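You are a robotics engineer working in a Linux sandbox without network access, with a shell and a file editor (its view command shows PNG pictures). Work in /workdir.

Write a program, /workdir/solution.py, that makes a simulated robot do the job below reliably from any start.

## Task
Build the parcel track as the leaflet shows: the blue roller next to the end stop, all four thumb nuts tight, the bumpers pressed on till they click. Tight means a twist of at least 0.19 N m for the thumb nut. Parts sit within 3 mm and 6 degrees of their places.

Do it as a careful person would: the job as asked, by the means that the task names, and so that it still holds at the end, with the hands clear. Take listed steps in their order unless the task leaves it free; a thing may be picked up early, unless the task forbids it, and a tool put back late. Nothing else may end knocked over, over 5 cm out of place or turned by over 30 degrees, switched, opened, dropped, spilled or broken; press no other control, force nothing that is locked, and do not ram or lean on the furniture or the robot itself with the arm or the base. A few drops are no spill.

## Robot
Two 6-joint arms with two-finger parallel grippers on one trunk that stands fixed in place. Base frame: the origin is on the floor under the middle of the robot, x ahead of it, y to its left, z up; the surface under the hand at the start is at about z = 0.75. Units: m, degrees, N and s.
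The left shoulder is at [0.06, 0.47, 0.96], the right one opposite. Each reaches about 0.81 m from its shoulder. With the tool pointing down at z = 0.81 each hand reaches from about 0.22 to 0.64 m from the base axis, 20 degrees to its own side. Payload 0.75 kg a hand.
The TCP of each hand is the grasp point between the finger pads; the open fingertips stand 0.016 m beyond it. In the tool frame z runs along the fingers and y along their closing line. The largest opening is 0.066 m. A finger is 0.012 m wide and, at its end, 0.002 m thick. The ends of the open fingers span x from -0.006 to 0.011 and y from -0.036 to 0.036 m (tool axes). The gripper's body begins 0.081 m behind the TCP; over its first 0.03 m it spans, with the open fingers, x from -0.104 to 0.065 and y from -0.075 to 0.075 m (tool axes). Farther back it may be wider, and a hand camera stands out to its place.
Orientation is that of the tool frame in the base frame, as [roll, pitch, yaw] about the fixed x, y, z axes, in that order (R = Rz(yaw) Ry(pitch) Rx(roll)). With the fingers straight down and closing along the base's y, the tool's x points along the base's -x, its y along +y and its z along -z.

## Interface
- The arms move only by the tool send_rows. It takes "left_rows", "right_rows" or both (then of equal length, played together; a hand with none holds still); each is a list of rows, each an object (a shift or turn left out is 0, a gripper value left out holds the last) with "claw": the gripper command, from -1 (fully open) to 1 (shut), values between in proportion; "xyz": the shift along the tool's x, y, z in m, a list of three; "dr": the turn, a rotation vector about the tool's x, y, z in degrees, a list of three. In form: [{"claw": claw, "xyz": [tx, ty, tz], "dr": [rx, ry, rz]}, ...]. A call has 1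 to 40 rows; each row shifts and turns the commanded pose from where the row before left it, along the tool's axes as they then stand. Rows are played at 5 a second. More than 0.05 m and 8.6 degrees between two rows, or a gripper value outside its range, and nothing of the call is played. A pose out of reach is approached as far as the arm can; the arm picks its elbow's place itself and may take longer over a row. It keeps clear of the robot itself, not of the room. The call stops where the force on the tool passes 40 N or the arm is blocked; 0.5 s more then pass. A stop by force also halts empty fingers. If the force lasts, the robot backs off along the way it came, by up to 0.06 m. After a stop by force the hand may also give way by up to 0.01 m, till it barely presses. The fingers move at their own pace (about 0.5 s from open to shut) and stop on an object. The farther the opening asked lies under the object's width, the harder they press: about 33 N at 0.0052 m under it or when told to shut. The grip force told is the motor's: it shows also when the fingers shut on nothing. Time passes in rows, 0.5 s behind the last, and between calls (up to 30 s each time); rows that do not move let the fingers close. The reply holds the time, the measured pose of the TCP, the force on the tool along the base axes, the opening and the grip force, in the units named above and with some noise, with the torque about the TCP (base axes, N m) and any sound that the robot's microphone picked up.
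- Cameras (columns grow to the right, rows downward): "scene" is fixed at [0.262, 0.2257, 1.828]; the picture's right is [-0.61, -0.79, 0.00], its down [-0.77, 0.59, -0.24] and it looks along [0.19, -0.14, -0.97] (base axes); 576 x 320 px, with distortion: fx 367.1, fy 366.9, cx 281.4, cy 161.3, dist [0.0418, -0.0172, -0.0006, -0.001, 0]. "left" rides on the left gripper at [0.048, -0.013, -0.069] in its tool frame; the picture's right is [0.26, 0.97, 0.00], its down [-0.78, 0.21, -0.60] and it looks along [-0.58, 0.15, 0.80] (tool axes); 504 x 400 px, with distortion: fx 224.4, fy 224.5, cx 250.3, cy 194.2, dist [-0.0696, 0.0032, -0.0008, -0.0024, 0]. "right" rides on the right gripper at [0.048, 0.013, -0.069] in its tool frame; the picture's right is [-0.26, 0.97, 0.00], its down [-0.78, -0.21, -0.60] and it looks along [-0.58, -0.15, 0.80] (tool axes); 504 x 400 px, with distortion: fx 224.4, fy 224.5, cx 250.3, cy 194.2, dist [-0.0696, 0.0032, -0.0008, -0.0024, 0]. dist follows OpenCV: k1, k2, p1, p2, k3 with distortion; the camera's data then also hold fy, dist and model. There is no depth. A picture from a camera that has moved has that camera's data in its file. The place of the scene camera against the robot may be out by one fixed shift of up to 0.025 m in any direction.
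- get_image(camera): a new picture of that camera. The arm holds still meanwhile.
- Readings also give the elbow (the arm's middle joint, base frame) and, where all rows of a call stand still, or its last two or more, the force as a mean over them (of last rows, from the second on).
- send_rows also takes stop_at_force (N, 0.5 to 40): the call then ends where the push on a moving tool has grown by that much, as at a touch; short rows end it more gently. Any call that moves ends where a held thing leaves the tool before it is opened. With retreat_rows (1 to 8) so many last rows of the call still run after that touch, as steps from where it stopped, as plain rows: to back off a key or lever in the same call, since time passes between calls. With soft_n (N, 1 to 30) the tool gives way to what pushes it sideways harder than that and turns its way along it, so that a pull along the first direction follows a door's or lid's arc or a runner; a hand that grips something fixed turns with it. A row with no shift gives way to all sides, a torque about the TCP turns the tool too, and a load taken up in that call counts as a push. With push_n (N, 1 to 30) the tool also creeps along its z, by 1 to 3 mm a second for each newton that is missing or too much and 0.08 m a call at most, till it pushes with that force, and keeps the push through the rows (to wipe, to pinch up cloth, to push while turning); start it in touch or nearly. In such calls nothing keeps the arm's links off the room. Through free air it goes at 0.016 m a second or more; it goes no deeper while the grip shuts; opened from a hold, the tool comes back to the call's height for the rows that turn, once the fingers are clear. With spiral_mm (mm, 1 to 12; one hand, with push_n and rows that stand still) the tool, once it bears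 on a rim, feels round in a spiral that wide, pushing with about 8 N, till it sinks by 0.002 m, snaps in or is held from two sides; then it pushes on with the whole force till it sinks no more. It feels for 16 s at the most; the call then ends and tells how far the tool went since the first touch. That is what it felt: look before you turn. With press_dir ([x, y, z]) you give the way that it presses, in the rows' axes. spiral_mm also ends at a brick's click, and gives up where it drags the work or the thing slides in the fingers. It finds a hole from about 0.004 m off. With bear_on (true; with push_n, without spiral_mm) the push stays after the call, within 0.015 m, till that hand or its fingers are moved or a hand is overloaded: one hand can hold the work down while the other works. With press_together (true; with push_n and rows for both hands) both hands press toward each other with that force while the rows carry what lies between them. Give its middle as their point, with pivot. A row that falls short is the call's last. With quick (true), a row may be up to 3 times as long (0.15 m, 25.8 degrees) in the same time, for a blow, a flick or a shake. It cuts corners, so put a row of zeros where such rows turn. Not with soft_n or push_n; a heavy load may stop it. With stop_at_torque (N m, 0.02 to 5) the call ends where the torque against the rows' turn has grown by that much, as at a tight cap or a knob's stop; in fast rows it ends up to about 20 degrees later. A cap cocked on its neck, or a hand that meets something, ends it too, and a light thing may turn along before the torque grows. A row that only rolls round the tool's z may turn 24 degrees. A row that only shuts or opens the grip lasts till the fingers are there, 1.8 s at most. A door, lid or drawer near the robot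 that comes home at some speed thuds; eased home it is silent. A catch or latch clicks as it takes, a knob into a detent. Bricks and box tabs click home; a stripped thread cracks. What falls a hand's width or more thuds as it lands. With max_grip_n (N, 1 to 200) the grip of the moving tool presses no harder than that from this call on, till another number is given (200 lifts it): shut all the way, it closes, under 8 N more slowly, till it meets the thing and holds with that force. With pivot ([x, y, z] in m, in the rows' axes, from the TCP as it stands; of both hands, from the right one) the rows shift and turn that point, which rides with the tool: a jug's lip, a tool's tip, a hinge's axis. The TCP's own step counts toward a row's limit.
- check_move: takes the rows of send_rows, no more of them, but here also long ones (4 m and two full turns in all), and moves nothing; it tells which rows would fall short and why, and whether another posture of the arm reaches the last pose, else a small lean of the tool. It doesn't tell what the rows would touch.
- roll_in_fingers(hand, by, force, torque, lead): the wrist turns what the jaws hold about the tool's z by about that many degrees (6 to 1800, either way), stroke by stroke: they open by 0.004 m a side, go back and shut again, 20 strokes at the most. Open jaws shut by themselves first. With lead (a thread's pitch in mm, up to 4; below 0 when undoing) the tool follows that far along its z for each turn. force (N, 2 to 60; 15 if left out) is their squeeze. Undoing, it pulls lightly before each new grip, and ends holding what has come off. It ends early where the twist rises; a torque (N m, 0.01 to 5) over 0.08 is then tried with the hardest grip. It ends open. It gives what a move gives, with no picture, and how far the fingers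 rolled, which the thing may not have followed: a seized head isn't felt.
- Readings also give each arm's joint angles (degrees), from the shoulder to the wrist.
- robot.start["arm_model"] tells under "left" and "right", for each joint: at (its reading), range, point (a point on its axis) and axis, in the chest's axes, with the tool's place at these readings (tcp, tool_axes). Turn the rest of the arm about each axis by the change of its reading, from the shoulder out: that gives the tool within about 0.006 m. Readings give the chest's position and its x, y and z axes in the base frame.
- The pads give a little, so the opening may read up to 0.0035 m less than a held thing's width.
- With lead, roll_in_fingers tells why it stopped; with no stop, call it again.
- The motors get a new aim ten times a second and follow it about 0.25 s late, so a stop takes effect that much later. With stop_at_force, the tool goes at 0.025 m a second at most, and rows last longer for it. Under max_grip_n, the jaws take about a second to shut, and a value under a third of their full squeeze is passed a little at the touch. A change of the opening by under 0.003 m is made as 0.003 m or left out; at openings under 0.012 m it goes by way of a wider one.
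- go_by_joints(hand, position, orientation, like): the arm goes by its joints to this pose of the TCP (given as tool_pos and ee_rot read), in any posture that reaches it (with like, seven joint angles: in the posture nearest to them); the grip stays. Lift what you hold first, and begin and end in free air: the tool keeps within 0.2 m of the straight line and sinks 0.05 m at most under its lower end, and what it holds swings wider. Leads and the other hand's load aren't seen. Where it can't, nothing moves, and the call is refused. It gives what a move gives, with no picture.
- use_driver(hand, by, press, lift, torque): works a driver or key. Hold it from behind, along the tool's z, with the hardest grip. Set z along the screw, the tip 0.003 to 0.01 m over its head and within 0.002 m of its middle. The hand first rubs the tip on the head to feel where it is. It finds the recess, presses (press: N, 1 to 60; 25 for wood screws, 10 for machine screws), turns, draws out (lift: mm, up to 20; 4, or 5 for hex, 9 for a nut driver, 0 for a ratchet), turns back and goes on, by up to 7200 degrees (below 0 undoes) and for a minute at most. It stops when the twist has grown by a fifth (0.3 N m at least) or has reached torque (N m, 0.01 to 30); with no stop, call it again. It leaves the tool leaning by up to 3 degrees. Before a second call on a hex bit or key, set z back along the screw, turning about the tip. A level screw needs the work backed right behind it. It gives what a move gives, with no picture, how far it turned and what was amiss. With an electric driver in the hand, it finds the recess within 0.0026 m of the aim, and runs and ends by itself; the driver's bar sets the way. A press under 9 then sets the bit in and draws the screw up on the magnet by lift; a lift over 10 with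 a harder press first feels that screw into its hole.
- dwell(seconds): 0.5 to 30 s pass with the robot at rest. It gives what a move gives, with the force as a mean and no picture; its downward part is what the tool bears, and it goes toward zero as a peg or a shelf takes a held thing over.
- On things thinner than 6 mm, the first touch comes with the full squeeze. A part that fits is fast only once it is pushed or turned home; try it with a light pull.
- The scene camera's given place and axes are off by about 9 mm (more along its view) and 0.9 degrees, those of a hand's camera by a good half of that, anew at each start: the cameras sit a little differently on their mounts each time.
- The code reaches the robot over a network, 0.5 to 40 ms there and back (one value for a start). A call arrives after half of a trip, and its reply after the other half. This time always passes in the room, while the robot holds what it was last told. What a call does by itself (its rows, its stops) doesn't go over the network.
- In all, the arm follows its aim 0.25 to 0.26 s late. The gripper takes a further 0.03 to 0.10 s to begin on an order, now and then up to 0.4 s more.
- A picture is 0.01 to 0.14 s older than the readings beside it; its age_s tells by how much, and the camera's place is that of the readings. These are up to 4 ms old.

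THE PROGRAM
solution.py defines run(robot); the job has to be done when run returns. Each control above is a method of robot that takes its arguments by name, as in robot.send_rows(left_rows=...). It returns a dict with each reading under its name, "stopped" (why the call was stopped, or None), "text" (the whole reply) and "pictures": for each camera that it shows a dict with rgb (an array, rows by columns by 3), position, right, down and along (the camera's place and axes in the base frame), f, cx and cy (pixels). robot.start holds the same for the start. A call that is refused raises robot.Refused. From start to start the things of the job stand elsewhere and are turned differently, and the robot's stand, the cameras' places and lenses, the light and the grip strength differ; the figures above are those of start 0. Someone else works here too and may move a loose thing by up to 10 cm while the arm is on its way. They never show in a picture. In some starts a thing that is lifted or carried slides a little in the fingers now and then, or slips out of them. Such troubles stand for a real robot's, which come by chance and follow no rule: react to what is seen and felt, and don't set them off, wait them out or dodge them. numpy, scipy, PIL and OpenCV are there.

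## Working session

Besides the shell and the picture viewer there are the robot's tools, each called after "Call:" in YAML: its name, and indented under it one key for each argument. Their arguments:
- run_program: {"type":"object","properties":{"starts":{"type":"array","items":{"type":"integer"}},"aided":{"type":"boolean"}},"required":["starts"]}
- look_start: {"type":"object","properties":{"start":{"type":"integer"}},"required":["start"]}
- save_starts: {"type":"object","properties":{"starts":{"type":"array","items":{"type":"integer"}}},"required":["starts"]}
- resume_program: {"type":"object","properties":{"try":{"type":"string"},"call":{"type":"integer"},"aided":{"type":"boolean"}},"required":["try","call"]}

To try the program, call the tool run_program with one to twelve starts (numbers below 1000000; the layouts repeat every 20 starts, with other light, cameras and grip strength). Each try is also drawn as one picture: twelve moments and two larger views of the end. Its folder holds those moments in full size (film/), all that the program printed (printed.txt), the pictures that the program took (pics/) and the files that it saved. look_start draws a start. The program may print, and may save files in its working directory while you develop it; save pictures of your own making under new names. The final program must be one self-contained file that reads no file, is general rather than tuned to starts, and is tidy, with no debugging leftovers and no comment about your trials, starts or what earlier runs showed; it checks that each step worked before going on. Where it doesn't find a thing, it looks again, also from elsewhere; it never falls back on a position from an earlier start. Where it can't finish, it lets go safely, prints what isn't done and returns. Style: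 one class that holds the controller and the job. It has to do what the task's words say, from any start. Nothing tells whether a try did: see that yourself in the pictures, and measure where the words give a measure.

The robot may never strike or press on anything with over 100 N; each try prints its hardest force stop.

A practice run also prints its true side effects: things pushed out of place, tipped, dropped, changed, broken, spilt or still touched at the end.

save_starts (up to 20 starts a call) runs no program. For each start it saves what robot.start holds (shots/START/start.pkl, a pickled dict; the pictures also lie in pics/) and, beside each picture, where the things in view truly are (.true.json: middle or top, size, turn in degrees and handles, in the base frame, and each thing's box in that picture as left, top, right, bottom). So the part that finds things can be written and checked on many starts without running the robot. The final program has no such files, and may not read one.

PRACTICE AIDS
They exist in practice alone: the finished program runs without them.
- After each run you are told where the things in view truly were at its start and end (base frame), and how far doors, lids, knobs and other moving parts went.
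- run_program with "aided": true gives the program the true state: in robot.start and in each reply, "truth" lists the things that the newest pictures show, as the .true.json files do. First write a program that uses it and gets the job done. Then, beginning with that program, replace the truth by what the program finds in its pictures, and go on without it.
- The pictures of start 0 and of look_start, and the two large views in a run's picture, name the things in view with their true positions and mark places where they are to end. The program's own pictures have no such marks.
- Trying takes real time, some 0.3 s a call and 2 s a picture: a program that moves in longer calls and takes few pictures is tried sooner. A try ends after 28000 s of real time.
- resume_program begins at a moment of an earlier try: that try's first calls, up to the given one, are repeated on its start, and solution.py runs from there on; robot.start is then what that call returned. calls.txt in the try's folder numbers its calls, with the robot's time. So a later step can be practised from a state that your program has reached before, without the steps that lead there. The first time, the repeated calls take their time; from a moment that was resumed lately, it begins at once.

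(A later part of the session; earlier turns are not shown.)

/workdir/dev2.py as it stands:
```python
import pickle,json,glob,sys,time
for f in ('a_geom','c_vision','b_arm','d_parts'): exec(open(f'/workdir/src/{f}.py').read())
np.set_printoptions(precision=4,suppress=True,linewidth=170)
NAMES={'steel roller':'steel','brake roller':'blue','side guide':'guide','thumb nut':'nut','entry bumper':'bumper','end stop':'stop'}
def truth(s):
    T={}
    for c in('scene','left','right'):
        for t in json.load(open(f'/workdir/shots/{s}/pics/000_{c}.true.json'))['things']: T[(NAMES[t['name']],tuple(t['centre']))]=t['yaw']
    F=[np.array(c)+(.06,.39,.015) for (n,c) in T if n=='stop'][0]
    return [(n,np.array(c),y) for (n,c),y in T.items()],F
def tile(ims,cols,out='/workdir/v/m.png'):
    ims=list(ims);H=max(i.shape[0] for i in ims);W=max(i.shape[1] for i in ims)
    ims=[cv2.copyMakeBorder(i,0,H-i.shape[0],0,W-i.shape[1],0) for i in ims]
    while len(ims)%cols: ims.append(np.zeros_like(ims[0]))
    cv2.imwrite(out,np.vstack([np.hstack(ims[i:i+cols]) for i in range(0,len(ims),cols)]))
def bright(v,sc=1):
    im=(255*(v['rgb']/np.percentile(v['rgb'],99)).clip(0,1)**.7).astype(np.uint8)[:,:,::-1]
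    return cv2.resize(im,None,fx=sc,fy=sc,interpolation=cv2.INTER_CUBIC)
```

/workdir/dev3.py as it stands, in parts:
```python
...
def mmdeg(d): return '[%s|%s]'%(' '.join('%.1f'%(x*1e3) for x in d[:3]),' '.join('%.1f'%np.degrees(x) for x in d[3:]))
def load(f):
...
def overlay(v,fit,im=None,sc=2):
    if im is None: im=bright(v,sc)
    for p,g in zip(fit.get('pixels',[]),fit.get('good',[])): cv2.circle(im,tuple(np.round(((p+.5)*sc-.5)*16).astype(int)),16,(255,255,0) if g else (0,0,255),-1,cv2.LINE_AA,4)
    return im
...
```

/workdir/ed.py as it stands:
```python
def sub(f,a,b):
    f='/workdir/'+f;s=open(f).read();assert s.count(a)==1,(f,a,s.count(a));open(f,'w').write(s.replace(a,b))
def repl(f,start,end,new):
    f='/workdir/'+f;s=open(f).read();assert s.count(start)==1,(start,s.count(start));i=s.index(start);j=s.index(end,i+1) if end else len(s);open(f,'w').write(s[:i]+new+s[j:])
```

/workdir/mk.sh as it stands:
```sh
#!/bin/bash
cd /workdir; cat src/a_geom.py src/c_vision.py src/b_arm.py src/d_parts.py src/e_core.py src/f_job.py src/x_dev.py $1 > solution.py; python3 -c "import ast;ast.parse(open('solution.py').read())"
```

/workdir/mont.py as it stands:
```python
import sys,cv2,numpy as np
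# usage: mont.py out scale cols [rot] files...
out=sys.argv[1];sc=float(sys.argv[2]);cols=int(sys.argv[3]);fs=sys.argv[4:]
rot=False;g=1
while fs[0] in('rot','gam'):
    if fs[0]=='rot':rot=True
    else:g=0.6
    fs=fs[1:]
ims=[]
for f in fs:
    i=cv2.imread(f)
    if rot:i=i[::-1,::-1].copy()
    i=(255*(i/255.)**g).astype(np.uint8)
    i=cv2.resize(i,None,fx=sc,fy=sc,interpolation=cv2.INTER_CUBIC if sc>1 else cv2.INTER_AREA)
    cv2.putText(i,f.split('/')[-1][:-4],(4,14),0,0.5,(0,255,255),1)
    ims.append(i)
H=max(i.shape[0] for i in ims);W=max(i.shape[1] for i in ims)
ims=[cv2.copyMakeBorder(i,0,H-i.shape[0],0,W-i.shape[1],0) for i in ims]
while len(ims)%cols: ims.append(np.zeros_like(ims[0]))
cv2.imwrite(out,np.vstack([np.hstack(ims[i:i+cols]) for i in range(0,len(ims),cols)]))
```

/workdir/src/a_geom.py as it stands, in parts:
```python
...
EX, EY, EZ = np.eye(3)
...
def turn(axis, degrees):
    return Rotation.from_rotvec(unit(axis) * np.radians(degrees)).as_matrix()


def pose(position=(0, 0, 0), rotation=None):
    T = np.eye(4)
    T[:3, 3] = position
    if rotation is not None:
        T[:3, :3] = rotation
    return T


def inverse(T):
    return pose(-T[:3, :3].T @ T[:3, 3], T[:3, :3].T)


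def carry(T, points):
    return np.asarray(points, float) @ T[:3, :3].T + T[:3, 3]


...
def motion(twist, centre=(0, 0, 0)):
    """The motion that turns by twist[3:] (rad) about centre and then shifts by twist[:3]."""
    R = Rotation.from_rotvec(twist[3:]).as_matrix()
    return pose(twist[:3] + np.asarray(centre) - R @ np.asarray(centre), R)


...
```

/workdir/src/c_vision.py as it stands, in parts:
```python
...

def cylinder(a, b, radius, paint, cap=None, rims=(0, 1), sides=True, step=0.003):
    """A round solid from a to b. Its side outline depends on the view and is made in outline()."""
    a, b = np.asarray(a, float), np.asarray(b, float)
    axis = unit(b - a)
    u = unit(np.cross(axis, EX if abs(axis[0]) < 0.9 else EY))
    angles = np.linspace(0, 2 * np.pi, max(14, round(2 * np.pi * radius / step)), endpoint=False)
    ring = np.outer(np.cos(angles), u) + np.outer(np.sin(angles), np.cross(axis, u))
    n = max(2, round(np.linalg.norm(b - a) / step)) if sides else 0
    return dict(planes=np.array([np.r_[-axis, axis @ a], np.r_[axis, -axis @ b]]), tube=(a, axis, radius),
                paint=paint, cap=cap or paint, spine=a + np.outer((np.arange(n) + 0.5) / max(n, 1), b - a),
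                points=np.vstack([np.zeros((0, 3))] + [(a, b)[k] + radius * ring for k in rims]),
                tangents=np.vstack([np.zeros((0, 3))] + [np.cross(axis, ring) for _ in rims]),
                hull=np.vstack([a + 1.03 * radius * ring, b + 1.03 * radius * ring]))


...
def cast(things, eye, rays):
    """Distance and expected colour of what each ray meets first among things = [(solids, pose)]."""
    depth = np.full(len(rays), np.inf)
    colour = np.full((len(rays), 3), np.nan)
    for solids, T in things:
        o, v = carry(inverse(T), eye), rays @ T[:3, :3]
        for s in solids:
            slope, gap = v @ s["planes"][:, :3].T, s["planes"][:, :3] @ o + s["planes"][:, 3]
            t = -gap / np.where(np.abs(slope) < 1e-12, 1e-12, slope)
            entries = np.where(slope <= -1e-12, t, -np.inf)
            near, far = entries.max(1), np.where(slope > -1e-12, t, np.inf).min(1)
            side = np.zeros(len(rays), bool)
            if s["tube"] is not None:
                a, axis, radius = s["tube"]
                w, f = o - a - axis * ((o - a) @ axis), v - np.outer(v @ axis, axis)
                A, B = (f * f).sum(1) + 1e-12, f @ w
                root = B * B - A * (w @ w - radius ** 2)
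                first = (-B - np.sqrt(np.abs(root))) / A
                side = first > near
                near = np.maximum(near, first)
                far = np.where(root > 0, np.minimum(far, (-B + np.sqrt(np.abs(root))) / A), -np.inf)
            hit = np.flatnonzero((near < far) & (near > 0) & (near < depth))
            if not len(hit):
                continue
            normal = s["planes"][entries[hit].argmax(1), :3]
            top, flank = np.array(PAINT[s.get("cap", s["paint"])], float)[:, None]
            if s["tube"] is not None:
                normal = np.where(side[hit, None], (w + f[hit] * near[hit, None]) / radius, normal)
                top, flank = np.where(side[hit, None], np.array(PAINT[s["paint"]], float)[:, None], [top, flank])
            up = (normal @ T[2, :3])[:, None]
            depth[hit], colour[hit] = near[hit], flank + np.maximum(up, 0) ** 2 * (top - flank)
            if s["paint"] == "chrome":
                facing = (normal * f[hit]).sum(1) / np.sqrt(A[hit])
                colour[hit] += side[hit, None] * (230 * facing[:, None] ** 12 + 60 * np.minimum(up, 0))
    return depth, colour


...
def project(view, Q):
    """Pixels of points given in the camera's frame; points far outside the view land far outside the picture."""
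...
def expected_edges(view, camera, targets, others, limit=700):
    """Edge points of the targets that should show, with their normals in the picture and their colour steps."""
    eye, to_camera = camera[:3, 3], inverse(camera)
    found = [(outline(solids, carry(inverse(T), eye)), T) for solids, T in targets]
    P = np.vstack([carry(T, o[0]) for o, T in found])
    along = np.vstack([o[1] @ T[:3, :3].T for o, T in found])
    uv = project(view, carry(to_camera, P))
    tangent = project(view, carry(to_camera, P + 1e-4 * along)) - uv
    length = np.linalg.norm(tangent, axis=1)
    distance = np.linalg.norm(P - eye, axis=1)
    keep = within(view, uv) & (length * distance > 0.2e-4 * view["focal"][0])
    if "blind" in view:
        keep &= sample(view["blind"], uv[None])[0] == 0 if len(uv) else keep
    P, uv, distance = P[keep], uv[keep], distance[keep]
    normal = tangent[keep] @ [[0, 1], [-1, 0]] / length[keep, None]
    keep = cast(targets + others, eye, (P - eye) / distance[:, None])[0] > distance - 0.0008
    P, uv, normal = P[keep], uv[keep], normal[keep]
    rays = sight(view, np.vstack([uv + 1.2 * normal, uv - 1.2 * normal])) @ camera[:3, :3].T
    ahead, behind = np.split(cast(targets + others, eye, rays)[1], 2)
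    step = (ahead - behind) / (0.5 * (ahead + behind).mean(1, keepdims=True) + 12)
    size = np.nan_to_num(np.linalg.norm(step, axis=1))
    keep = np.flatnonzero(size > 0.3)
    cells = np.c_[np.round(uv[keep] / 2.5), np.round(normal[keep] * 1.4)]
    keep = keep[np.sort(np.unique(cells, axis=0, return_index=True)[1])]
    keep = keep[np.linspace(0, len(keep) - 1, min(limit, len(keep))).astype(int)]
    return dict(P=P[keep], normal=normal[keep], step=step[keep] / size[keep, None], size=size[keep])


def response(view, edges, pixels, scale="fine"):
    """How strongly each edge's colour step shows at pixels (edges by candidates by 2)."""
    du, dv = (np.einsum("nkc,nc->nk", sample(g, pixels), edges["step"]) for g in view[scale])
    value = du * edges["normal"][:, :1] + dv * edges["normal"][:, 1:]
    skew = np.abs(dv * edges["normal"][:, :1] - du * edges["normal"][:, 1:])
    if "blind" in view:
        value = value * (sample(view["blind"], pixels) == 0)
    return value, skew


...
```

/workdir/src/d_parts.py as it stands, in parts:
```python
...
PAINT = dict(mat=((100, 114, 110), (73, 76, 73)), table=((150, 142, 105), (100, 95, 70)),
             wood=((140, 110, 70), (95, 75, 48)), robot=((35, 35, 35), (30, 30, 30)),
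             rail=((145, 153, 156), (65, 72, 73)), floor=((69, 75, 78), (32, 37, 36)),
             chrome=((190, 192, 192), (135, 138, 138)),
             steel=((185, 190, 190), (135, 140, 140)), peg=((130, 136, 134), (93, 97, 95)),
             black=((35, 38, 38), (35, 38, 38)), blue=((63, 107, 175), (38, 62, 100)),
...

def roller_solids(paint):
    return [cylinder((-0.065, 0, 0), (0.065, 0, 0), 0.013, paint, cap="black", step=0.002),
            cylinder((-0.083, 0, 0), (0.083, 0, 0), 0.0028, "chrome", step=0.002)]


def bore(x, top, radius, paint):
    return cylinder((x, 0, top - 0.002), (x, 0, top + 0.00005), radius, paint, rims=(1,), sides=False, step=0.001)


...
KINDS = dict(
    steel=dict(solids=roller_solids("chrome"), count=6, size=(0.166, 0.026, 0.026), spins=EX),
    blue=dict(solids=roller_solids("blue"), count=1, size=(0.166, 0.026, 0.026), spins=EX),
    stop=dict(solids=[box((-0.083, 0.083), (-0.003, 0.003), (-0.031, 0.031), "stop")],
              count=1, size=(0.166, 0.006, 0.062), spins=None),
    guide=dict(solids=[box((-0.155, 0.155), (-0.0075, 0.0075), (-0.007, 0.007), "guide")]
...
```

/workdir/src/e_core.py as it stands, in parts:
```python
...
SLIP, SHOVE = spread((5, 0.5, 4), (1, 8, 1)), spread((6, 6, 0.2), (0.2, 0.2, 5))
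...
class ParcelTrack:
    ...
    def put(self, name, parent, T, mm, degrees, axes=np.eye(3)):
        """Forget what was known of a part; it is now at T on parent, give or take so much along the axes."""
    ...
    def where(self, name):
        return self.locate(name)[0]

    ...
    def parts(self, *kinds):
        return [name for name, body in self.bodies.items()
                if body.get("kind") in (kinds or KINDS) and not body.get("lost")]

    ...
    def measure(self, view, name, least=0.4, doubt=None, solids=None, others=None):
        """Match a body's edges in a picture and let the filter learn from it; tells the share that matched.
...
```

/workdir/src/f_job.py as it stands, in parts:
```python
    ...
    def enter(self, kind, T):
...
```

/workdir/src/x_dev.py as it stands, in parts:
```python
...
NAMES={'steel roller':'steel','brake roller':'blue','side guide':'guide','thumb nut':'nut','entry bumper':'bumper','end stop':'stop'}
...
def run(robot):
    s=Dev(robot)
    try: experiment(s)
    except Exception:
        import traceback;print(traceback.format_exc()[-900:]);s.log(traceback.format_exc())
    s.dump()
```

Call:
run_program:
  starts: [7,11]
  aided: true

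```text
start 7: the program ran to its end; ended at 120 s after 54 calls; force stops 0; side effects: none; picture: runs/007_start7/film.png
truly, at the start (base frame, m): steel roller middle [0.449, 0.295, 0.771], turned 0.0 degrees; steel roller middle [0.245, 0.295, 0.771], turned 0.0 degrees; steel roller middle [0.5, 0.295, 0.771], turned 0.0 degrees; steel roller middle [0.296, 0.295, 0.771], turned 0.0 degrees; steel roller middle [0.551, 0.295, 0.771], turned 0.0 degrees; steel roller middle [0.398, 0.295, 0.771], turned 0.0 degrees; brake roller middle [0.347, 0.295, 0.771], turned 0.0 degrees; end stop middle [0.4, -0.43, 0.789], turned -90.0 degrees; side guide middle [0.322, -0.05, 0.765], turned -90.0 degrees; side guide middle [0.234, -0.07, 0.765], turned -83.0 degrees; entry bumper middle [0.515, -0.3, 0.769], turned -90.0 degrees; thumb nut middle [0.43, -0.3, 0.767], turned -90.0 degrees; thumb nut middle [0.432, -0.385, 0.767], turned 170.0 degrees; entry bumper middle [0.515, -0.362, 0.769], turned -90.0 degrees; thumb nut middle [0.355, -0.3, 0.767], turned -90.0 degrees; thumb nut middle [0.321, -0.382, 0.767], turned 34.0 degrees
truly, at the end (base frame, m): steel roller middle [0.449, 0.295, 0.771], turned 0.0 degrees; steel roller middle [0.462, 0.006, 0.796], turned -90.0 degrees; steel roller middle [0.5, 0.295, 0.771], turned 0.0 degrees; steel roller middle [0.296, 0.295, 0.771], turned 0.0 degrees; steel roller middle [0.551, 0.295, 0.771], turned 0.0 degrees; steel roller middle [0.398, 0.295, 0.771], turned 0.0 degrees; brake roller middle [0.347, 0.295, 0.771], turned 0.0 degrees; end stop middle [0.4, -0.43, 0.789], turned -90.0 degrees; side guide middle [0.322, -0.05, 0.765], turned -90.0 degrees; side guide middle [0.234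, -0.07, 0.765], turned -83.0 degrees; entry bumper middle [0.515, -0.3, 0.769], turned -90.0 degrees; thumb nut middle [0.43, -0.3, 0.767], turned -90.0 degrees; thumb nut middle [0.432, -0.385, 0.767], turned 170.0 degrees; entry bumper middle [0.515, -0.362, 0.769], turned -90.0 degrees; thumb nut middle [0.355, -0.3, 0.767], turned -90.0 degrees; thumb nut middle [0.321, -0.382, 0.767], turned 34.0 degrees
     ~~^^^^^^^^^^^^^^^^^^^^
  File "solution.py", line 1357, in do
    h=s.fetch(n,F@raised(se,up));s.insert(h,n,raised(se,up),entry-up);s.log('TRUTH',s.tru(n))
  File "solution.py", line 1336, in f
    s.log('>',n,*[x for x in a if isinstance(x,(str,float,int))]);r=getattr(ParcelTrack,n)(s,*a,**k)
                                                                    ~~~~~~~~~~~~~~~~~~~~~~^^^^^^^^^^
  File "solution.py", line 1224, in fetch
    self.pick(picker, name, *first[1:])
    ~~~~~~~~~^^^^^^^^^^^^^^^^^^^^^^^^^^
  File "solution.py", line 1336, in f
    s.log('>',n,*[x for x in a if isinstance(x,(str,float,int))]);r=getattr(ParcelTrack,n)(s,*a,**k)
                                                                    ~~~~~~~~~~~~~~~~~~~~~~^^^^^^^^^^
  File "solution.py", line 1160, in pick
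    raise RuntimeError(f"{name} is not where it was")
RuntimeError: steel 3 is not where it was

start 11: the program ran to its end; ended at 87 s after 38 calls; force stops 0; side effects: none; picture: runs/007_start11/film.png
truly, at the start (base frame, m): steel roller middle [0.599, 0.295, 0.771], turned 0.0 degrees; steel roller middle [0.395, 0.295, 0.771], turned 0.0 degrees; steel roller middle [0.65, 0.295, 0.771], turned 0.0 degrees; steel roller middle [0.446, 0.295, 0.771], turned 0.0 degrees; steel roller middle [0.701, 0.295, 0.771], turned 0.0 degrees; steel roller middle [0.548, 0.295, 0.771], turned 0.0 degrees; brake roller middle [0.497, 0.295, 0.771], turned 0.0 degrees; end stop middle [0.55, -0.43, 0.789], turned -90.0 degrees; side guide middle [0.472, -0.05, 0.765], turned -90.0 degrees; side guide middle [0.388, -0.034, 0.765], turned -98.0 degrees; entry bumper middle [0.665, -0.3, 0.769], turned -90.0 degrees; thumb nut middle [0.58, -0.3, 0.767], turned -90.0 degrees; thumb nut middle [0.58, -0.362, 0.767], turned -90.0 degrees; entry bumper middle [0.665, -0.362, 0.769], turned -90.0 degrees; thumb nut middle [0.505, -0.3, 0.767], turned -90.0 degrees; thumb nut middle [0.401, -0.332, 0.767], turned -12.0 degrees
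truly, at the end (base frame, m): steel roller middle [0.599, 0.295, 0.771], turned 0.0 degrees; steel roller middle [0.395, 0.295, 0.771], turned 0.0 degrees; steel roller middle [0.65, 0.295, 0.771], turned 0.0 degrees; steel roller middle [0.446, 0.295, 0.771], turned 0.0 degrees; steel roller middle [0.701, 0.295, 0.771], turned 0.0 degrees; steel roller middle [0.548, 0.295, 0.771], turned 0.0 degrees; brake roller middle [0.497, 0.295, 0.771], turned 0.0 degrees; end stop middle [0.55, -0.43, 0.789], turned -90.0 degrees; side guide middle [0.472, -0.05, 0.765], turned -90.0 degrees; side guide middle [0.388, -0.034, 0.765], turned -98.0 degrees; entry bumper middle [0.665, -0.3, 0.769], turned -90.0 degrees; thumb nut middle [0.58, -0.3, 0.767], turned -90.0 degrees; thumb nut middle [0.58, -0.362, 0.767], turned -90.0 degrees; entry bumper middle [0.665, -0.362, 0.769], turned -90.0 degrees; thumb nut middle [0.505, -0.3, 0.767], turned -90.0 degrees; thumb nut middle [0.401, -0.332, 0.767], turned -12.0 degrees

    ~~^^^^^^^^^^^^^^^^^^^^
  File "solution.py", line 1357, in do
    h=s.fetch(n,F@raised(se,up));s.insert(h,n,raised(se,up),entry-up);s.log('TRUTH',s.tru(n))
  File "solution.py", line 1336, in f
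    s.log('>',n,*[x for x in a if isinstance(x,(str,float,int))]);r=getattr(ParcelTrack,n)(s,*a,**k)
                                                                    ~~~~~~~~~~~~~~~~~~~~~~^^^^^^^^^^
  File "solution.py", line 1224, in fetch
    self.pick(picker, name, *first[1:])
    ~~~~~~~~~^^^^^^^^^^^^^^^^^^^^^^^^^^
  File "solution.py", line 1336, in f
    s.log('>',n,*[x for x in a if isinstance(x,(str,float,int))]);r=getattr(ParcelTrack,n)(s,*a,**k)
                                                                    ~~~~~~~~~~~~~~~~~~~~~~^^^^^^^^^^
  File "solution.py", line 1160, in pick
    raise RuntimeError(f"{name} is not where it was")
RuntimeError: steel 6 is not where it was
```

```bash
cd /workdir && sed -i 's/print(traceback.format_exc()\[-900:\])/print(traceback.format_exc().splitlines()[-1])/' src/x_dev.py; sed -n '/> fetch/,/Traceback/p' runs/007_start7/log.txt | cut -c1-170; sed -n '/> fetch/,/Traceback/p' runs/007_start11/log.txt | cut -c1-170; grep "78 steel" runs/007_start7/log.txt;  python3 mont.py v/m.png 0.6 3 runs/007_start7/v01[789].jpg runs/007_start7/v02*.jpg runs/007_start11/v017.jpg
```

```text
36 77 > fetch steel 1
36 77 > plan left steel 1
36 77   plan 1.2 grasp [2. 0. 9.] tool z [-0.07  0.   -1.  ] q [-42.  12. 138.  -2.  33.  57.]
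36 77 > plan right steel 1
36 77 > park right
36 77 > pick left steel 1
36 77 > travel left
37 88     drive l 25 [-1.4 -0.8 0.6|-0.2 -0.0 0.1] [-0.21 -0.28  0.22 -0.24 -0.12 -0.13] [-1  1  1 -1 -1  1] F [1.3, -0.5, 2.5]
38 88   v017 l frame ok 0.63 113 [-2.9 -0.6 -1.6|0.0 0.1 -0.2] far 1.2   0.4s
38 88   v017 l steel 1 ok 0.76 124 [1.8 -3.4 -0.1|-0.1 0.0 0.1] far 0.6  [ 3.   1.8 -0. ] 0.6s
38 88 > grip left steel 1
39 90     drive l 2 [-0.4 -0.2 -0.2|0.0 -0.0 0.0] [-0.13  0.01  0.04  0.06 -0.06 -0.23] [-1  1 -1 -1 -1  1] F [-2.7, 2.9, 2.4]
40 92     drive l 5 [0.4 0.3 1.1|0.2 0.1 0.2] [ 0.02 -0.14 -0.16  0.27  0.46 -0.47] [-1  1  1 -1 -1  1] F [1.4, -0.5, 2.9]
40 92 > jaws left 0
41 94     op 0.025 32.1 F [-1.1, 0.5, 7.3] [0.1, -0.04, -0.01] at [0.2487 0.2946 0.781 ]
42 95     drive l 4 [-0.5 1.3 -1.1|0.5 0.0 0.3] [-0.09  0.21  0.05  0.49  0.05 -0.81] [ 0 -1 -1  1  1 -1] F [-0.2, 0.5, -7.9]
42 95 > insert left steel 1 0.013
42 95 > line_up left steel 1 0.013 0.0012
42 95 > travel left
43 102     drive l 29 [-0.4 2.6 -7.7|0.2 0.6 -0.4] [ 0.28  0.51  0.48 -0.46 -0.26  0.82] [-1  1  1 -1 -1  1] F [0.3, 0.7, 0.7]
44 102   v018 l frame ok 0.68 97 [0.8 -0.0 0.9|0.0 -0.2 -0.0] far 0.6   0.3s
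44 102   v018 l steel 1 ok 0.65 89 [0.4 -0.0 -1.0|-0.0 -1.4 -0.1] far 1.3  [ 2.5  2.4 -0.7] 0.5s
45 104     drive l 1 [-1.7 0.8 -3.1|0.3 0.1 -0.3] [-0.08 -0.01  0.58  0.05 -0.23  0.24] [ 1  1 -1 -1  1 -1] F [-10.4, 9.6, -0.2]
46 105     drive l 1 [-0.2 -0.6 -1.0|0.0 -0.0 -0.1] [-0.07  0.16 -0.13  0.06 -0.03  0.03] [ 1  0 -1  0  1 -1] F [-11.4, 9.4, -0.7]
47 105   v019 l frame ok 0.64 87 [-0.0 -0.1 -0.1|0.0 -0.0 0.0] far 0.3   0.2s
47 105   v019 l steel 1 ok 0.68 94 [0.3 -0.0 -0.1|0.0 -0.0 0.0] far 0.6  [ 1.9  2.1 -0.9] 0.4s
48 108     drive l 6 [0.0 -0.4 1.1|-0.1 -0.1 -0.2] [-0.01 -0.08 -0.05 -0.06  0.05  0.18] [ 1  1  1 -1 -1  1] F [0.8, 0.0, 6.2]
48 108 > height_over steel 1
48 108     height 0.2
48 108 > height_over steel 1
48 108     height 0.2
48 108 > release left steel 1
48 108 > relax left
49 109     op 0.025 31.6 F [-0.4, 0.9, -1.6] [-0.12, -0.17, 0.08] at [0.4657 0.0102 0.8058]
49 109 > jaws left 0.034
50 110     op 0.034 0.0 F [1.0, -1.1, -1.3] [0.05, 0.09, 0.0] at [0.4659 0.0101 0.806 ]
51 112     drive l 6 [1.2 0.2 3.2|-0.3 -0.1 0.2] [ 0.15 -0.3   0.04 -0.19 -0.04 -0.02] [ 1 -1  1  0  1  1] F [8.4, -7.8, -3.4]
52 112   v020 l frame ok 0.67 181 [0.2 0.3 0.2|0.0 0.0 0.0] far 0.5   0.2s
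52 112   v020 l steel 1 ok 0.60 97 [1.7 0.2 -0.2|-0.0 -0.2 0.1] far 1.3  [ 3.5  1.9 -1.1] 0.5s
52 112 TRUTH {'centre': [0.462, 0.006, 0.796], 'yaw': -90.0, 'tilt': 90, 'foot_top_z': [0.779, 0.813]}
52 112 > fetch steel 3
52 112 > plan left steel 3
52 112   plan 4.7 grasp [-25.   0.   9.] tool z [-0.07 -0.34 -0.94] q [-19.  14. 139. -39.  32. 113.]
52 112 > plan right steel 3
52 112 > plan left steel 3
52 112   plan 1.9 grasp [-25.   0.   9.] tool z [-0.07 -0.34 -0.94] q [-19.  14. 139. -39.  32. 113.]
52 112 > plan right steel 3
52 112   plan 1.0 grasp [-25.   0.   9.] tool z [ 0.34  0.   -0.94] q [ 49.  35.  91. -26.  43.  70.]
52 112 > plan right steel 3
52 112 > plan left steel 3
52 112   plan 3.8 grasp [-25.   0.   9.] tool z [ 0.34 -0.5  -0.8 ] q [-59.  65.  39.   5.  39. -61.]
52 112 > park right
52 112 > pick left steel 3
52 112 > travel left
53 120     drive l 24 [5.3 -1.4 2.7|-0.0 -1.0 0.1] [-0.14 -0.23 -0.57  0.24 -0.31 -0.4 ] [ 1  1  1 -1 -1  1] F [0.9, -0.2, 4.1]
54 120   v021 l frame ok 0.56 137 [-2.2 -0.2 -1.4|0.1 0.1 -0.2] far 0.7   0.5s
54 120   v021 l steel 3 NO 0.38 64 [-0.8 -1.4 0.0|-0.0 0.0 -0.7] far 0.3  [2.9 5.  0. ] 0.7s
54 120 Traceback (most recent call last):
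36 76 > fetch steel 6
36 76 > plan left steel 6
36 76   plan 3.6 grasp [-26.   0.   9.] tool z [-0.   -0.5  -0.87] q [ -7.  24. 124. -51.  40. 125.]
36 76 > plan right steel 6
36 76 > park right
36 76 > pick left steel 6
36 76 > travel left
37 87     drive l 25 [2.3 -1.0 2.3|-0.2 -0.3 -0.1] [-0.02 -0.11 -0.4  -0.05  0.26  0.04] [-1  1 -1 -1 -1  1] F [-5.0, 1.5, 2.1]
38 87   v017 l frame ok 0.64 116 [-0.3 -0.3 0.1|0.1 -0.2 -0.2] far 0.7   0.5s
38 87   v017 l steel 6 NO 0.39 51 [0.5 0.0 0.1|0.0 0.0 0.4] far 0.2  [1.7 5.4 0. ] 0.5s
38 87 Traceback (most recent call last):
```

View /workdir/v/m.png

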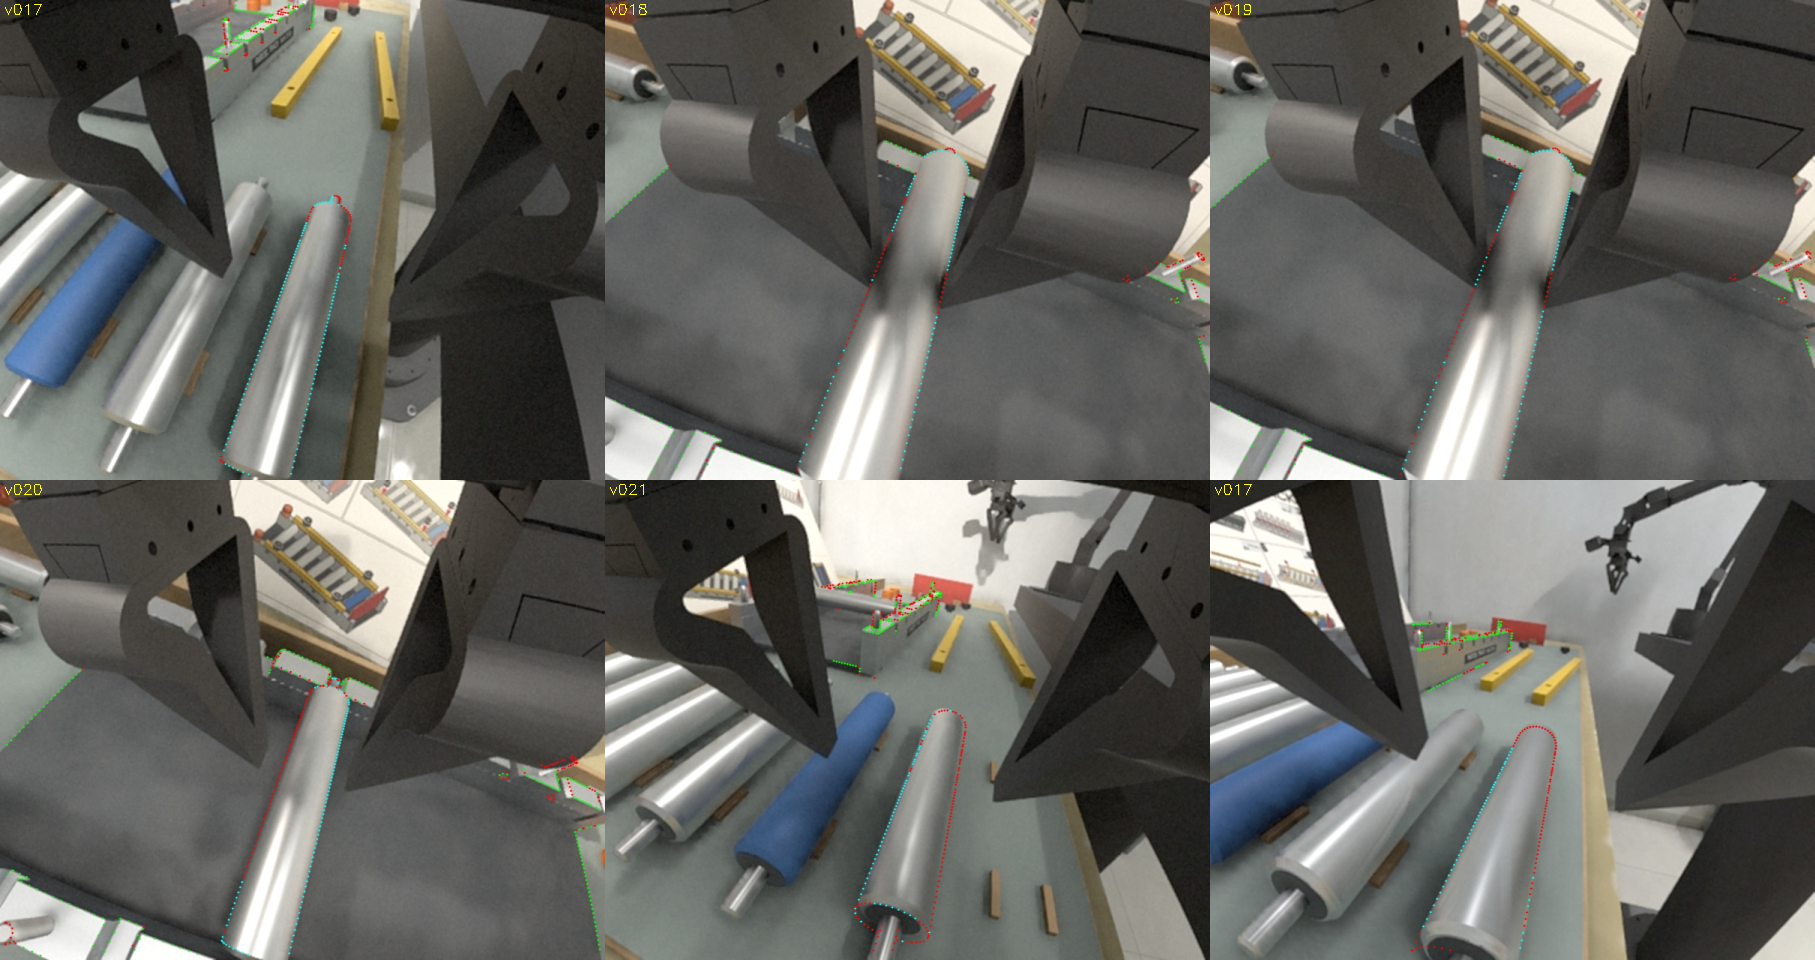

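```bash
cd /workdir && cat > t24.py <<'E'
from dev3 import *
ims=[]
C0=[(.013,float(sys.argv[1])),(float(sys.argv[2]),.065),(float(sys.argv[3]),float(sys.argv[4])),(float(sys.argv[5]),.083)]
for f,idx in(('007_start7/v021',(1,2,3)),('007_start11/v017',(0,1)),('007_start7/v017',(1,))):
    s,v=load(f'runs/{f}.pkl');s.measure(v,'frame',.3);F=s.where('frame');C=s.where(v['name'])
    for i in idx:
        T=F@pose((-.215+.051*i,.335,-.033),turn(EZ,90))
        sc=5;im=bright(v,sc);raw=im.copy()
        a=np.linspace(0,6.283,40)
        for r,x in C0:
            uv=project(v,carry(inverse(C)@T,np.c_[x+0*a,r*np.cos(a),r*np.sin(a)]))
            for p in uv: cv2.circle(im,tuple(np.round(((p+.5)*sc-.5)*16).astype(int)),20,(0,255,0),-1,cv2.LINE_AA,4)
        c=((project(v,carry(inverse(C)@T,[(.069,0,0)]))[0]+.5)*sc).astype(int)
        im=cv2.copyMakeBorder(im,300,300,300,300,0);c+=300
        ims.append(im[c[1]-210:c[1]+210,c[0]-230:c[0]+230][::-1,::-1])
tile(ims,3)
E
python3 t24.py .063 .0115 .0098 .0655 .003
```

```text
(no output)
```

View /workdir/v/m.png

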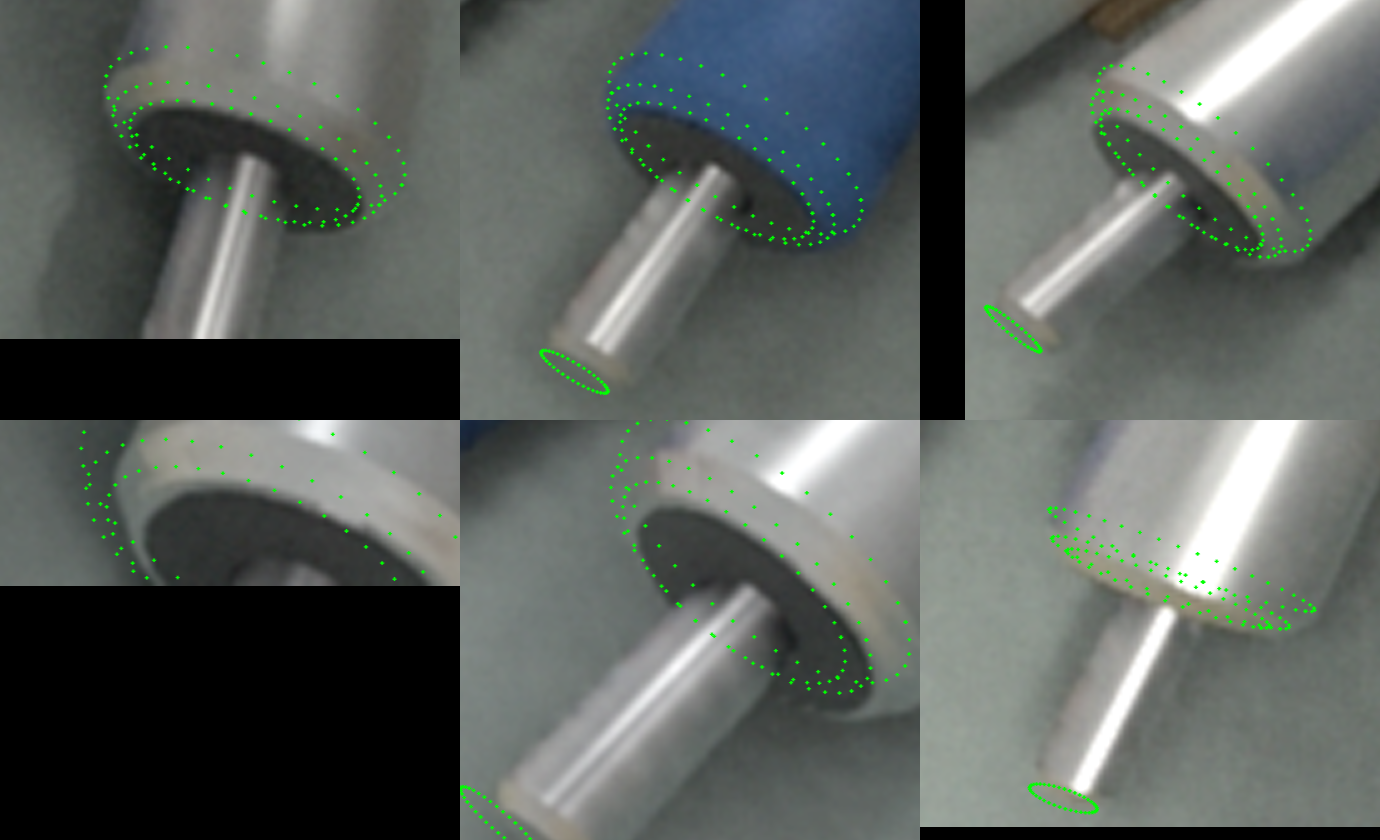

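```bash
cd /workdir && python3 - <<'E'
from ed import *
repl('src/d_parts.py','def roller_solids','def bore','''def roller_solids(paint):
    return [cylinder((-0.064, 0, 0), (0.064, 0, 0), 0.013, paint, step=0.002),
            cylinder((-0.0655, 0, 0), (0.0655, 0, 0), 0.0098, "black", sides=False, step=0.001),
            cylinder((-0.0822, 0, 0), (0.0822, 0, 0), 0.0039, "chrome", step=0.0015)]


''')
sub('src/c_vision.py','def cylinder(a, b, radius, paint, cap=None, rims','def cylinder(a, b, radius, paint, rims')
sub('src/c_vision.py','paint=paint, cap=cap or paint, spine','paint=paint, spine')
repl('src/c_vision.py','            top, flank = np.array(PAINT[s.get','    return depth, colour','''            if s["tube"] is not None:
                normal = np.where(side[hit, None], (w + f[hit] * near[hit, None]) / radius, normal)
            top, flank = np.array(PAINT[s["paint"]], float)
            depth[hit], shiny[hit] = near[hit], s["paint"] == "chrome"
            colour[hit] = flank + np.maximum(normal @ T[2, :3], 0)[:, None] ** 2 * (top - flank)
            if s["paint"] == "chrome":
                colour[hit] += 230 * ((normal * f[hit]).sum(1) / np.sqrt(A[hit]))[:, None] ** 12
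''')
sub('src/c_vision.py','    return depth, colour\n','    return depth, colour, shiny\n')
sub('src/c_vision.py','''    depth = np.full(len(rays), np.inf)
''','''    depth, shiny = np.full(len(rays), np.inf), np.zeros(len(rays), bool)
''')
sub('src/c_vision.py','"""Distance and expected colour of what','"""Distance, expected colour and shininess of what')
repl('src/c_vision.py','    ahead, behind = np.split','    cells = ','''    _, colour, shiny = cast(targets + others, eye, rays)
    (ahead, behind), either = np.split(colour, 2), np.logical_xor(*np.split(shiny, 2))
    step = (ahead - behind) / (0.5 * (ahead + behind).mean(1, keepdims=True) + 12)
    either &= ~(np.linalg.norm(step, axis=1) > 1.0)
    step[either] = 0.3
    size = np.nan_to_num(np.linalg.norm(step, axis=1))
    keep = np.flatnonzero((size > 0.3) & ~np.logical_and(*np.split(shiny, 2)))
''')
sub('src/c_vision.py','size[keep, None], size=size[keep])','size[keep, None], either=either[keep])')
sub('src/c_vision.py','''    skew = np.abs(dv''','''    value = np.where(edges["either"][:, None], 0.8 * np.abs(value), value)
    skew = np.abs(dv''')
E
cat > t25.py <<'E'
from dev3 import *
# usage: t25.py run/vNNN:name ...
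ims=[]
for a in sys.argv[1:]:
    f,names=a.split(':');s,v=load(f'runs/{f}.pkl');s.measure(v,'frame');im=overlay(v,v['fit'])
    for n in names.split(','):
        n=n.replace('_',' ');r=s.measure(v,n,doubt=SLIP if n in s.held.values() else SHOVE);fit=v['fit'];overlay(v,fit,im)
        p=s.where(n)[:3,3];c=[np.array(t['centre']) for t in s.truth if NAMES.get(t['name'])==s.bodies[n]['kind']]
        print(f,n,'%.2f'%fit['share'],fit['count'],mmdeg(fit['twist']),fit['shifted'],np.round((p-min(c,key=lambda c:np.linalg.norm(c-p)))*1e3,1) if c else '')
    ims.append(cv2.resize(im[::-1,::-1] if v['name'][0]!='s' else im,None,fx=.6,fy=.6,interpolation=cv2.INTER_AREA))
tile(ims,3)
E
python3 t25.py 007_start7/v017:steel_1 007_start7/v019:steel_1 007_start7/v020:steel_1 007_start7/v021:steel_3 007_start11/v017:steel_6 006_start11/v017:steel_2,steel_1
```

```text
007_start7/v017 steel 1 0.76 135 [1.8 -4.0 -0.1|-0.0 -0.0 0.1] False [ 3.   1.3 -0. ]
007_start7/v019 steel 1 0.63 94 [0.4 -0.0 -0.2|0.0 0.0 -0.0] False [ 2.   2.1 -1. ]
007_start7/v020 steel 1 0.55 89 [0.7 0.2 -0.1|-0.0 -0.3 0.2] False [ 2.5  2.  -1.1]
007_start7/v021 steel 3 0.61 107 [0.2 -3.0 -0.3|-0.1 -0.0 0.3] False [ 2.9  2.2 -0.1]
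007_start11/v017 steel 6 0.56 82 [0.4 -8.2 -0.0|0.1 -0.0 0.5] False [ 1.9 -2.4 -0. ]
006_start11/v017 steel 2 0.64 65 [3.7 4.1 -0.1|0.0 0.0 0.3] False [ 4.4 12.  -0. ]
006_start11/v017 steel 1 0.63 49 [0.9 -1.6 0.2|-0.0 -0.0 -0.2] False [4.1 2.1 0.1]
```

View /workdir/v/m.png

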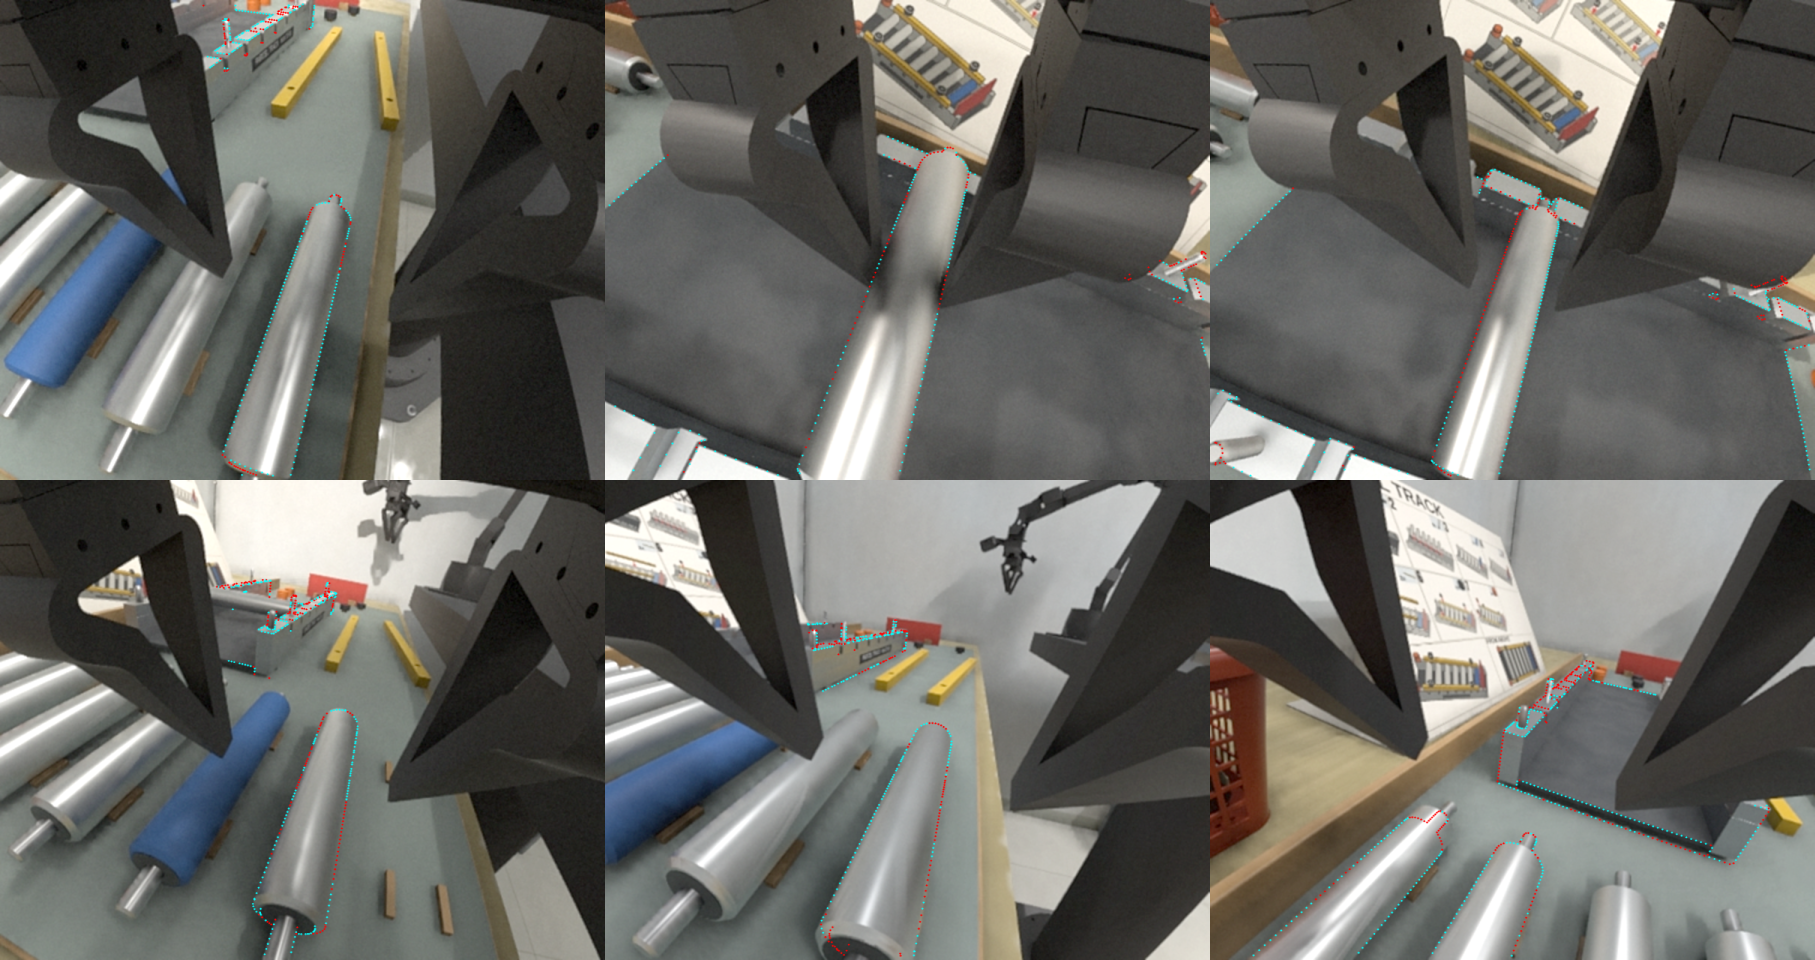

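```bash
cd /workdir && cp src/c_vision.py /tmp/c_vision_old.py && cat > t26.py <<'E'
from dev3 import *
import copy,dev3
rng=np.random.default_rng(1)
if len(sys.argv)>1:
    r=float(sys.argv[1]);KINDS['steel']['solids'][0]=cylinder((-.064,0,0),(.064,0,0),r,'chrome',step=.002);KINDS['blue']['solids'][0]=cylinder((-.064,0,0),(.064,0,0),r,'blue',step=.002)
tot=[];t0=time.time()
for f,idx in(('007_start7/v017',(0,1)),('007_start7/v021',(1,2,3)),('007_start11/v017',(0,1)),('006_start11/v017',(5,6)),('006_start11/v018',(5,6)),('006_start11/v020',(4,)),('006_start7/v019',(6,))):
    s,v=load(f'runs/{f}.pkl');s.measure(v,'frame');F=s.where('frame')
    for n in s.parts('steel','blue'): s.bodies[n]['lost']=True
    names={}
    for i in range(7):
        if f=='007_start7/v021' and i==0: continue
        s.enter('blue' if i==2 else 'steel',F@pose((-.215+.051*i,.335,-.0335),turn(EZ,90)));names[i]=s.entered
    for i in idx:
        n=names[i];T=s.where(n);E=[];S=[]
        for k in range(5):
            b,c=copy.deepcopy(s.bodies),s.cov.copy()
            s.put(n,None,motion(np.r_[rng.normal(0,.004,2),0,0,0,rng.normal(0,.03)],T[:3,3])@T,(6,6,.3),(.3,.3,4))
            s.measure(v,n,least=0.1);E.append((inverse(s.where('frame'))@s.where(n))[:2,3]-(-.215+.051*i,.335));S.append(v['fit']['share'])
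            s.bodies,s.cov=b,c
        E=np.array(E)*1e3;tot+=list(E);print(f,i,'dx',np.round(E[:,0],1),'dy',np.round(E[:,1],1),'share %.2f'%np.mean(S))
tot=np.abs(tot);print('bad',(tot.max(1)>2.5).sum(),len(tot),time.time()-t0)
E
python3 t26.py .013 | tail -14; python3 t26.py .0125 | tail -14
```

```text
007_start7/v017 0 dx [-0.1 -0.2 -0.2 -0.1 -0.2] dy [-0.3 -0.2 -0.3 -0.4 -0.3] share 0.76
007_start7/v017 1 dx [-0.2 -0.2 -0.3 -0.3 -0.2] dy [-0.3 -0.2 -0.1 -0.3 -0.2] share 0.69
007_start7/v021 1 dx [-0.2 -0.2 -0.4 -0.4 -0.4] dy [0.1 0.2 0.2 0.4 0.2] share 0.61
007_start7/v021 2 dx [-0.2 -0.2 -0.2 -0.2 -0.2] dy [ 0.9  1.   1.   0.  -0.7] share 0.69
007_start7/v021 3 dx [-0.3 -0.4 -0.3 -0.3 -0.4] dy [0.9 0.9 0.9 0.9 0.9] share 0.79
007_start11/v017 0 dx [-2.2 -2.3 -2.3 -2.3 -2.3] dy [-0.3  0.4  0.3 -0.2 -0.2] share 0.66
007_start11/v017 1 dx [-2.4 -2.5 -2.5 -2.4 -2.5] dy [0.8 0.9 0.8 0.8 0.9] share 0.78
006_start11/v017 5 dx [-0.2 18.4 -0.2 -0.2 -0.2] dy [-0.4 -1.4 -0.3 -0.3 -0.4] share 0.56
006_start11/v017 6 dx [ 0.1 -0.   0.   0.   0. ] dy [-0.5 10.3 -0.4 -0.4 -0.4] share 0.73
006_start11/v018 5 dx [-0.1 -0.   0.  -0.  -0. ] dy [-0.3 -0.3 -0.3 -0.3 -0.3] share 0.63
006_start11/v018 6 dx [1.  0.7 0.8 0.8 0.8] dy [-0.7 -0.6 -0.6 -0.6 -0.6] share 0.67
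006_start11/v020 4 dx [-0.7 -0.7 -0.6 -0.7 -0.7] dy [1.3 1.3 1.3 1.3 1.3] share 0.65
006_start7/v019 6 dx [ 0.1 11.5  0.1  0.1  0.1] dy [1.6 2.2 1.6 1.6 1.3] share 0.51
bad 3 65 23.475733757019043
007_start7/v017 0 dx [0.1 0.  0.1 0.6 0.1] dy [-0.7 -0.6 -0.6 -0.6 -0.7] share 0.62
007_start7/v017 1 dx [-0.7 -0.7 -0.7 -0.8 -0.7] dy [-0.3 -0.3 -0.2 -0.3 -0.3] share 0.50
007_start7/v021 1 dx [-0.2 -0.2 -0.3 -0.2 -0.3] dy [0.4 0.4 0.4 0.4 0.4] share 0.72
007_start7/v021 2 dx [-0.7 -0.8 -0.8 -0.7 -0.7] dy [0.7 0.8 0.8 0.7 0.7] share 0.75
007_start7/v021 3 dx [-0.9 -0.9 -0.9 -0.9 -0.9] dy [1.2 1.3 1.2 1.3 1.3] share 0.50
007_start11/v017 0 dx [-1.7 -1.8 -1.7 -1.7 -1.8] dy [-0.3 -0.2 -0.4 -0.2 -0.2] share 0.65
007_start11/v017 1 dx [-3.1 -3.1 -3.2 -3.1 -3.2] dy [1.1 1.2 0.7 1.1 0.7] share 0.50
006_start11/v017 5 dx [0.5 0.4 0.3 0.4 0.3] dy [-0.8 -0.7  9.3  9.3 -0.7] share 0.47
006_start11/v017 6 dx [-0.7 -1.3 -1.4 -0.8 -0.8] dy [-0.7 10.4 10.1 -0.6 -0.5] share 0.56
006_start11/v018 5 dx [-0.5 -0.4 -0.3 -0.4 -0.4] dy [-0.5 -0.5 -0.5 -0.5 -0.5] share 0.45
006_start11/v018 6 dx [-0.3 -0.6 -0.5 -0.4 -0.6] dy [-0.9 -0.8 -0.8  1.  -0.8] share 0.63
006_start11/v020 4 dx [-0.1 -0.1 -0.1 -0.1 -0.1] dy [1.1 1.  1.  1.  1. ] share 0.47
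006_start7/v019 6 dx [-0.3 -0.2 -0.4 -0.4 -0.4] dy [1.5 1.5 1.5 1.4 1.2] share 0.71
bad 9 65 23.522377729415894
```

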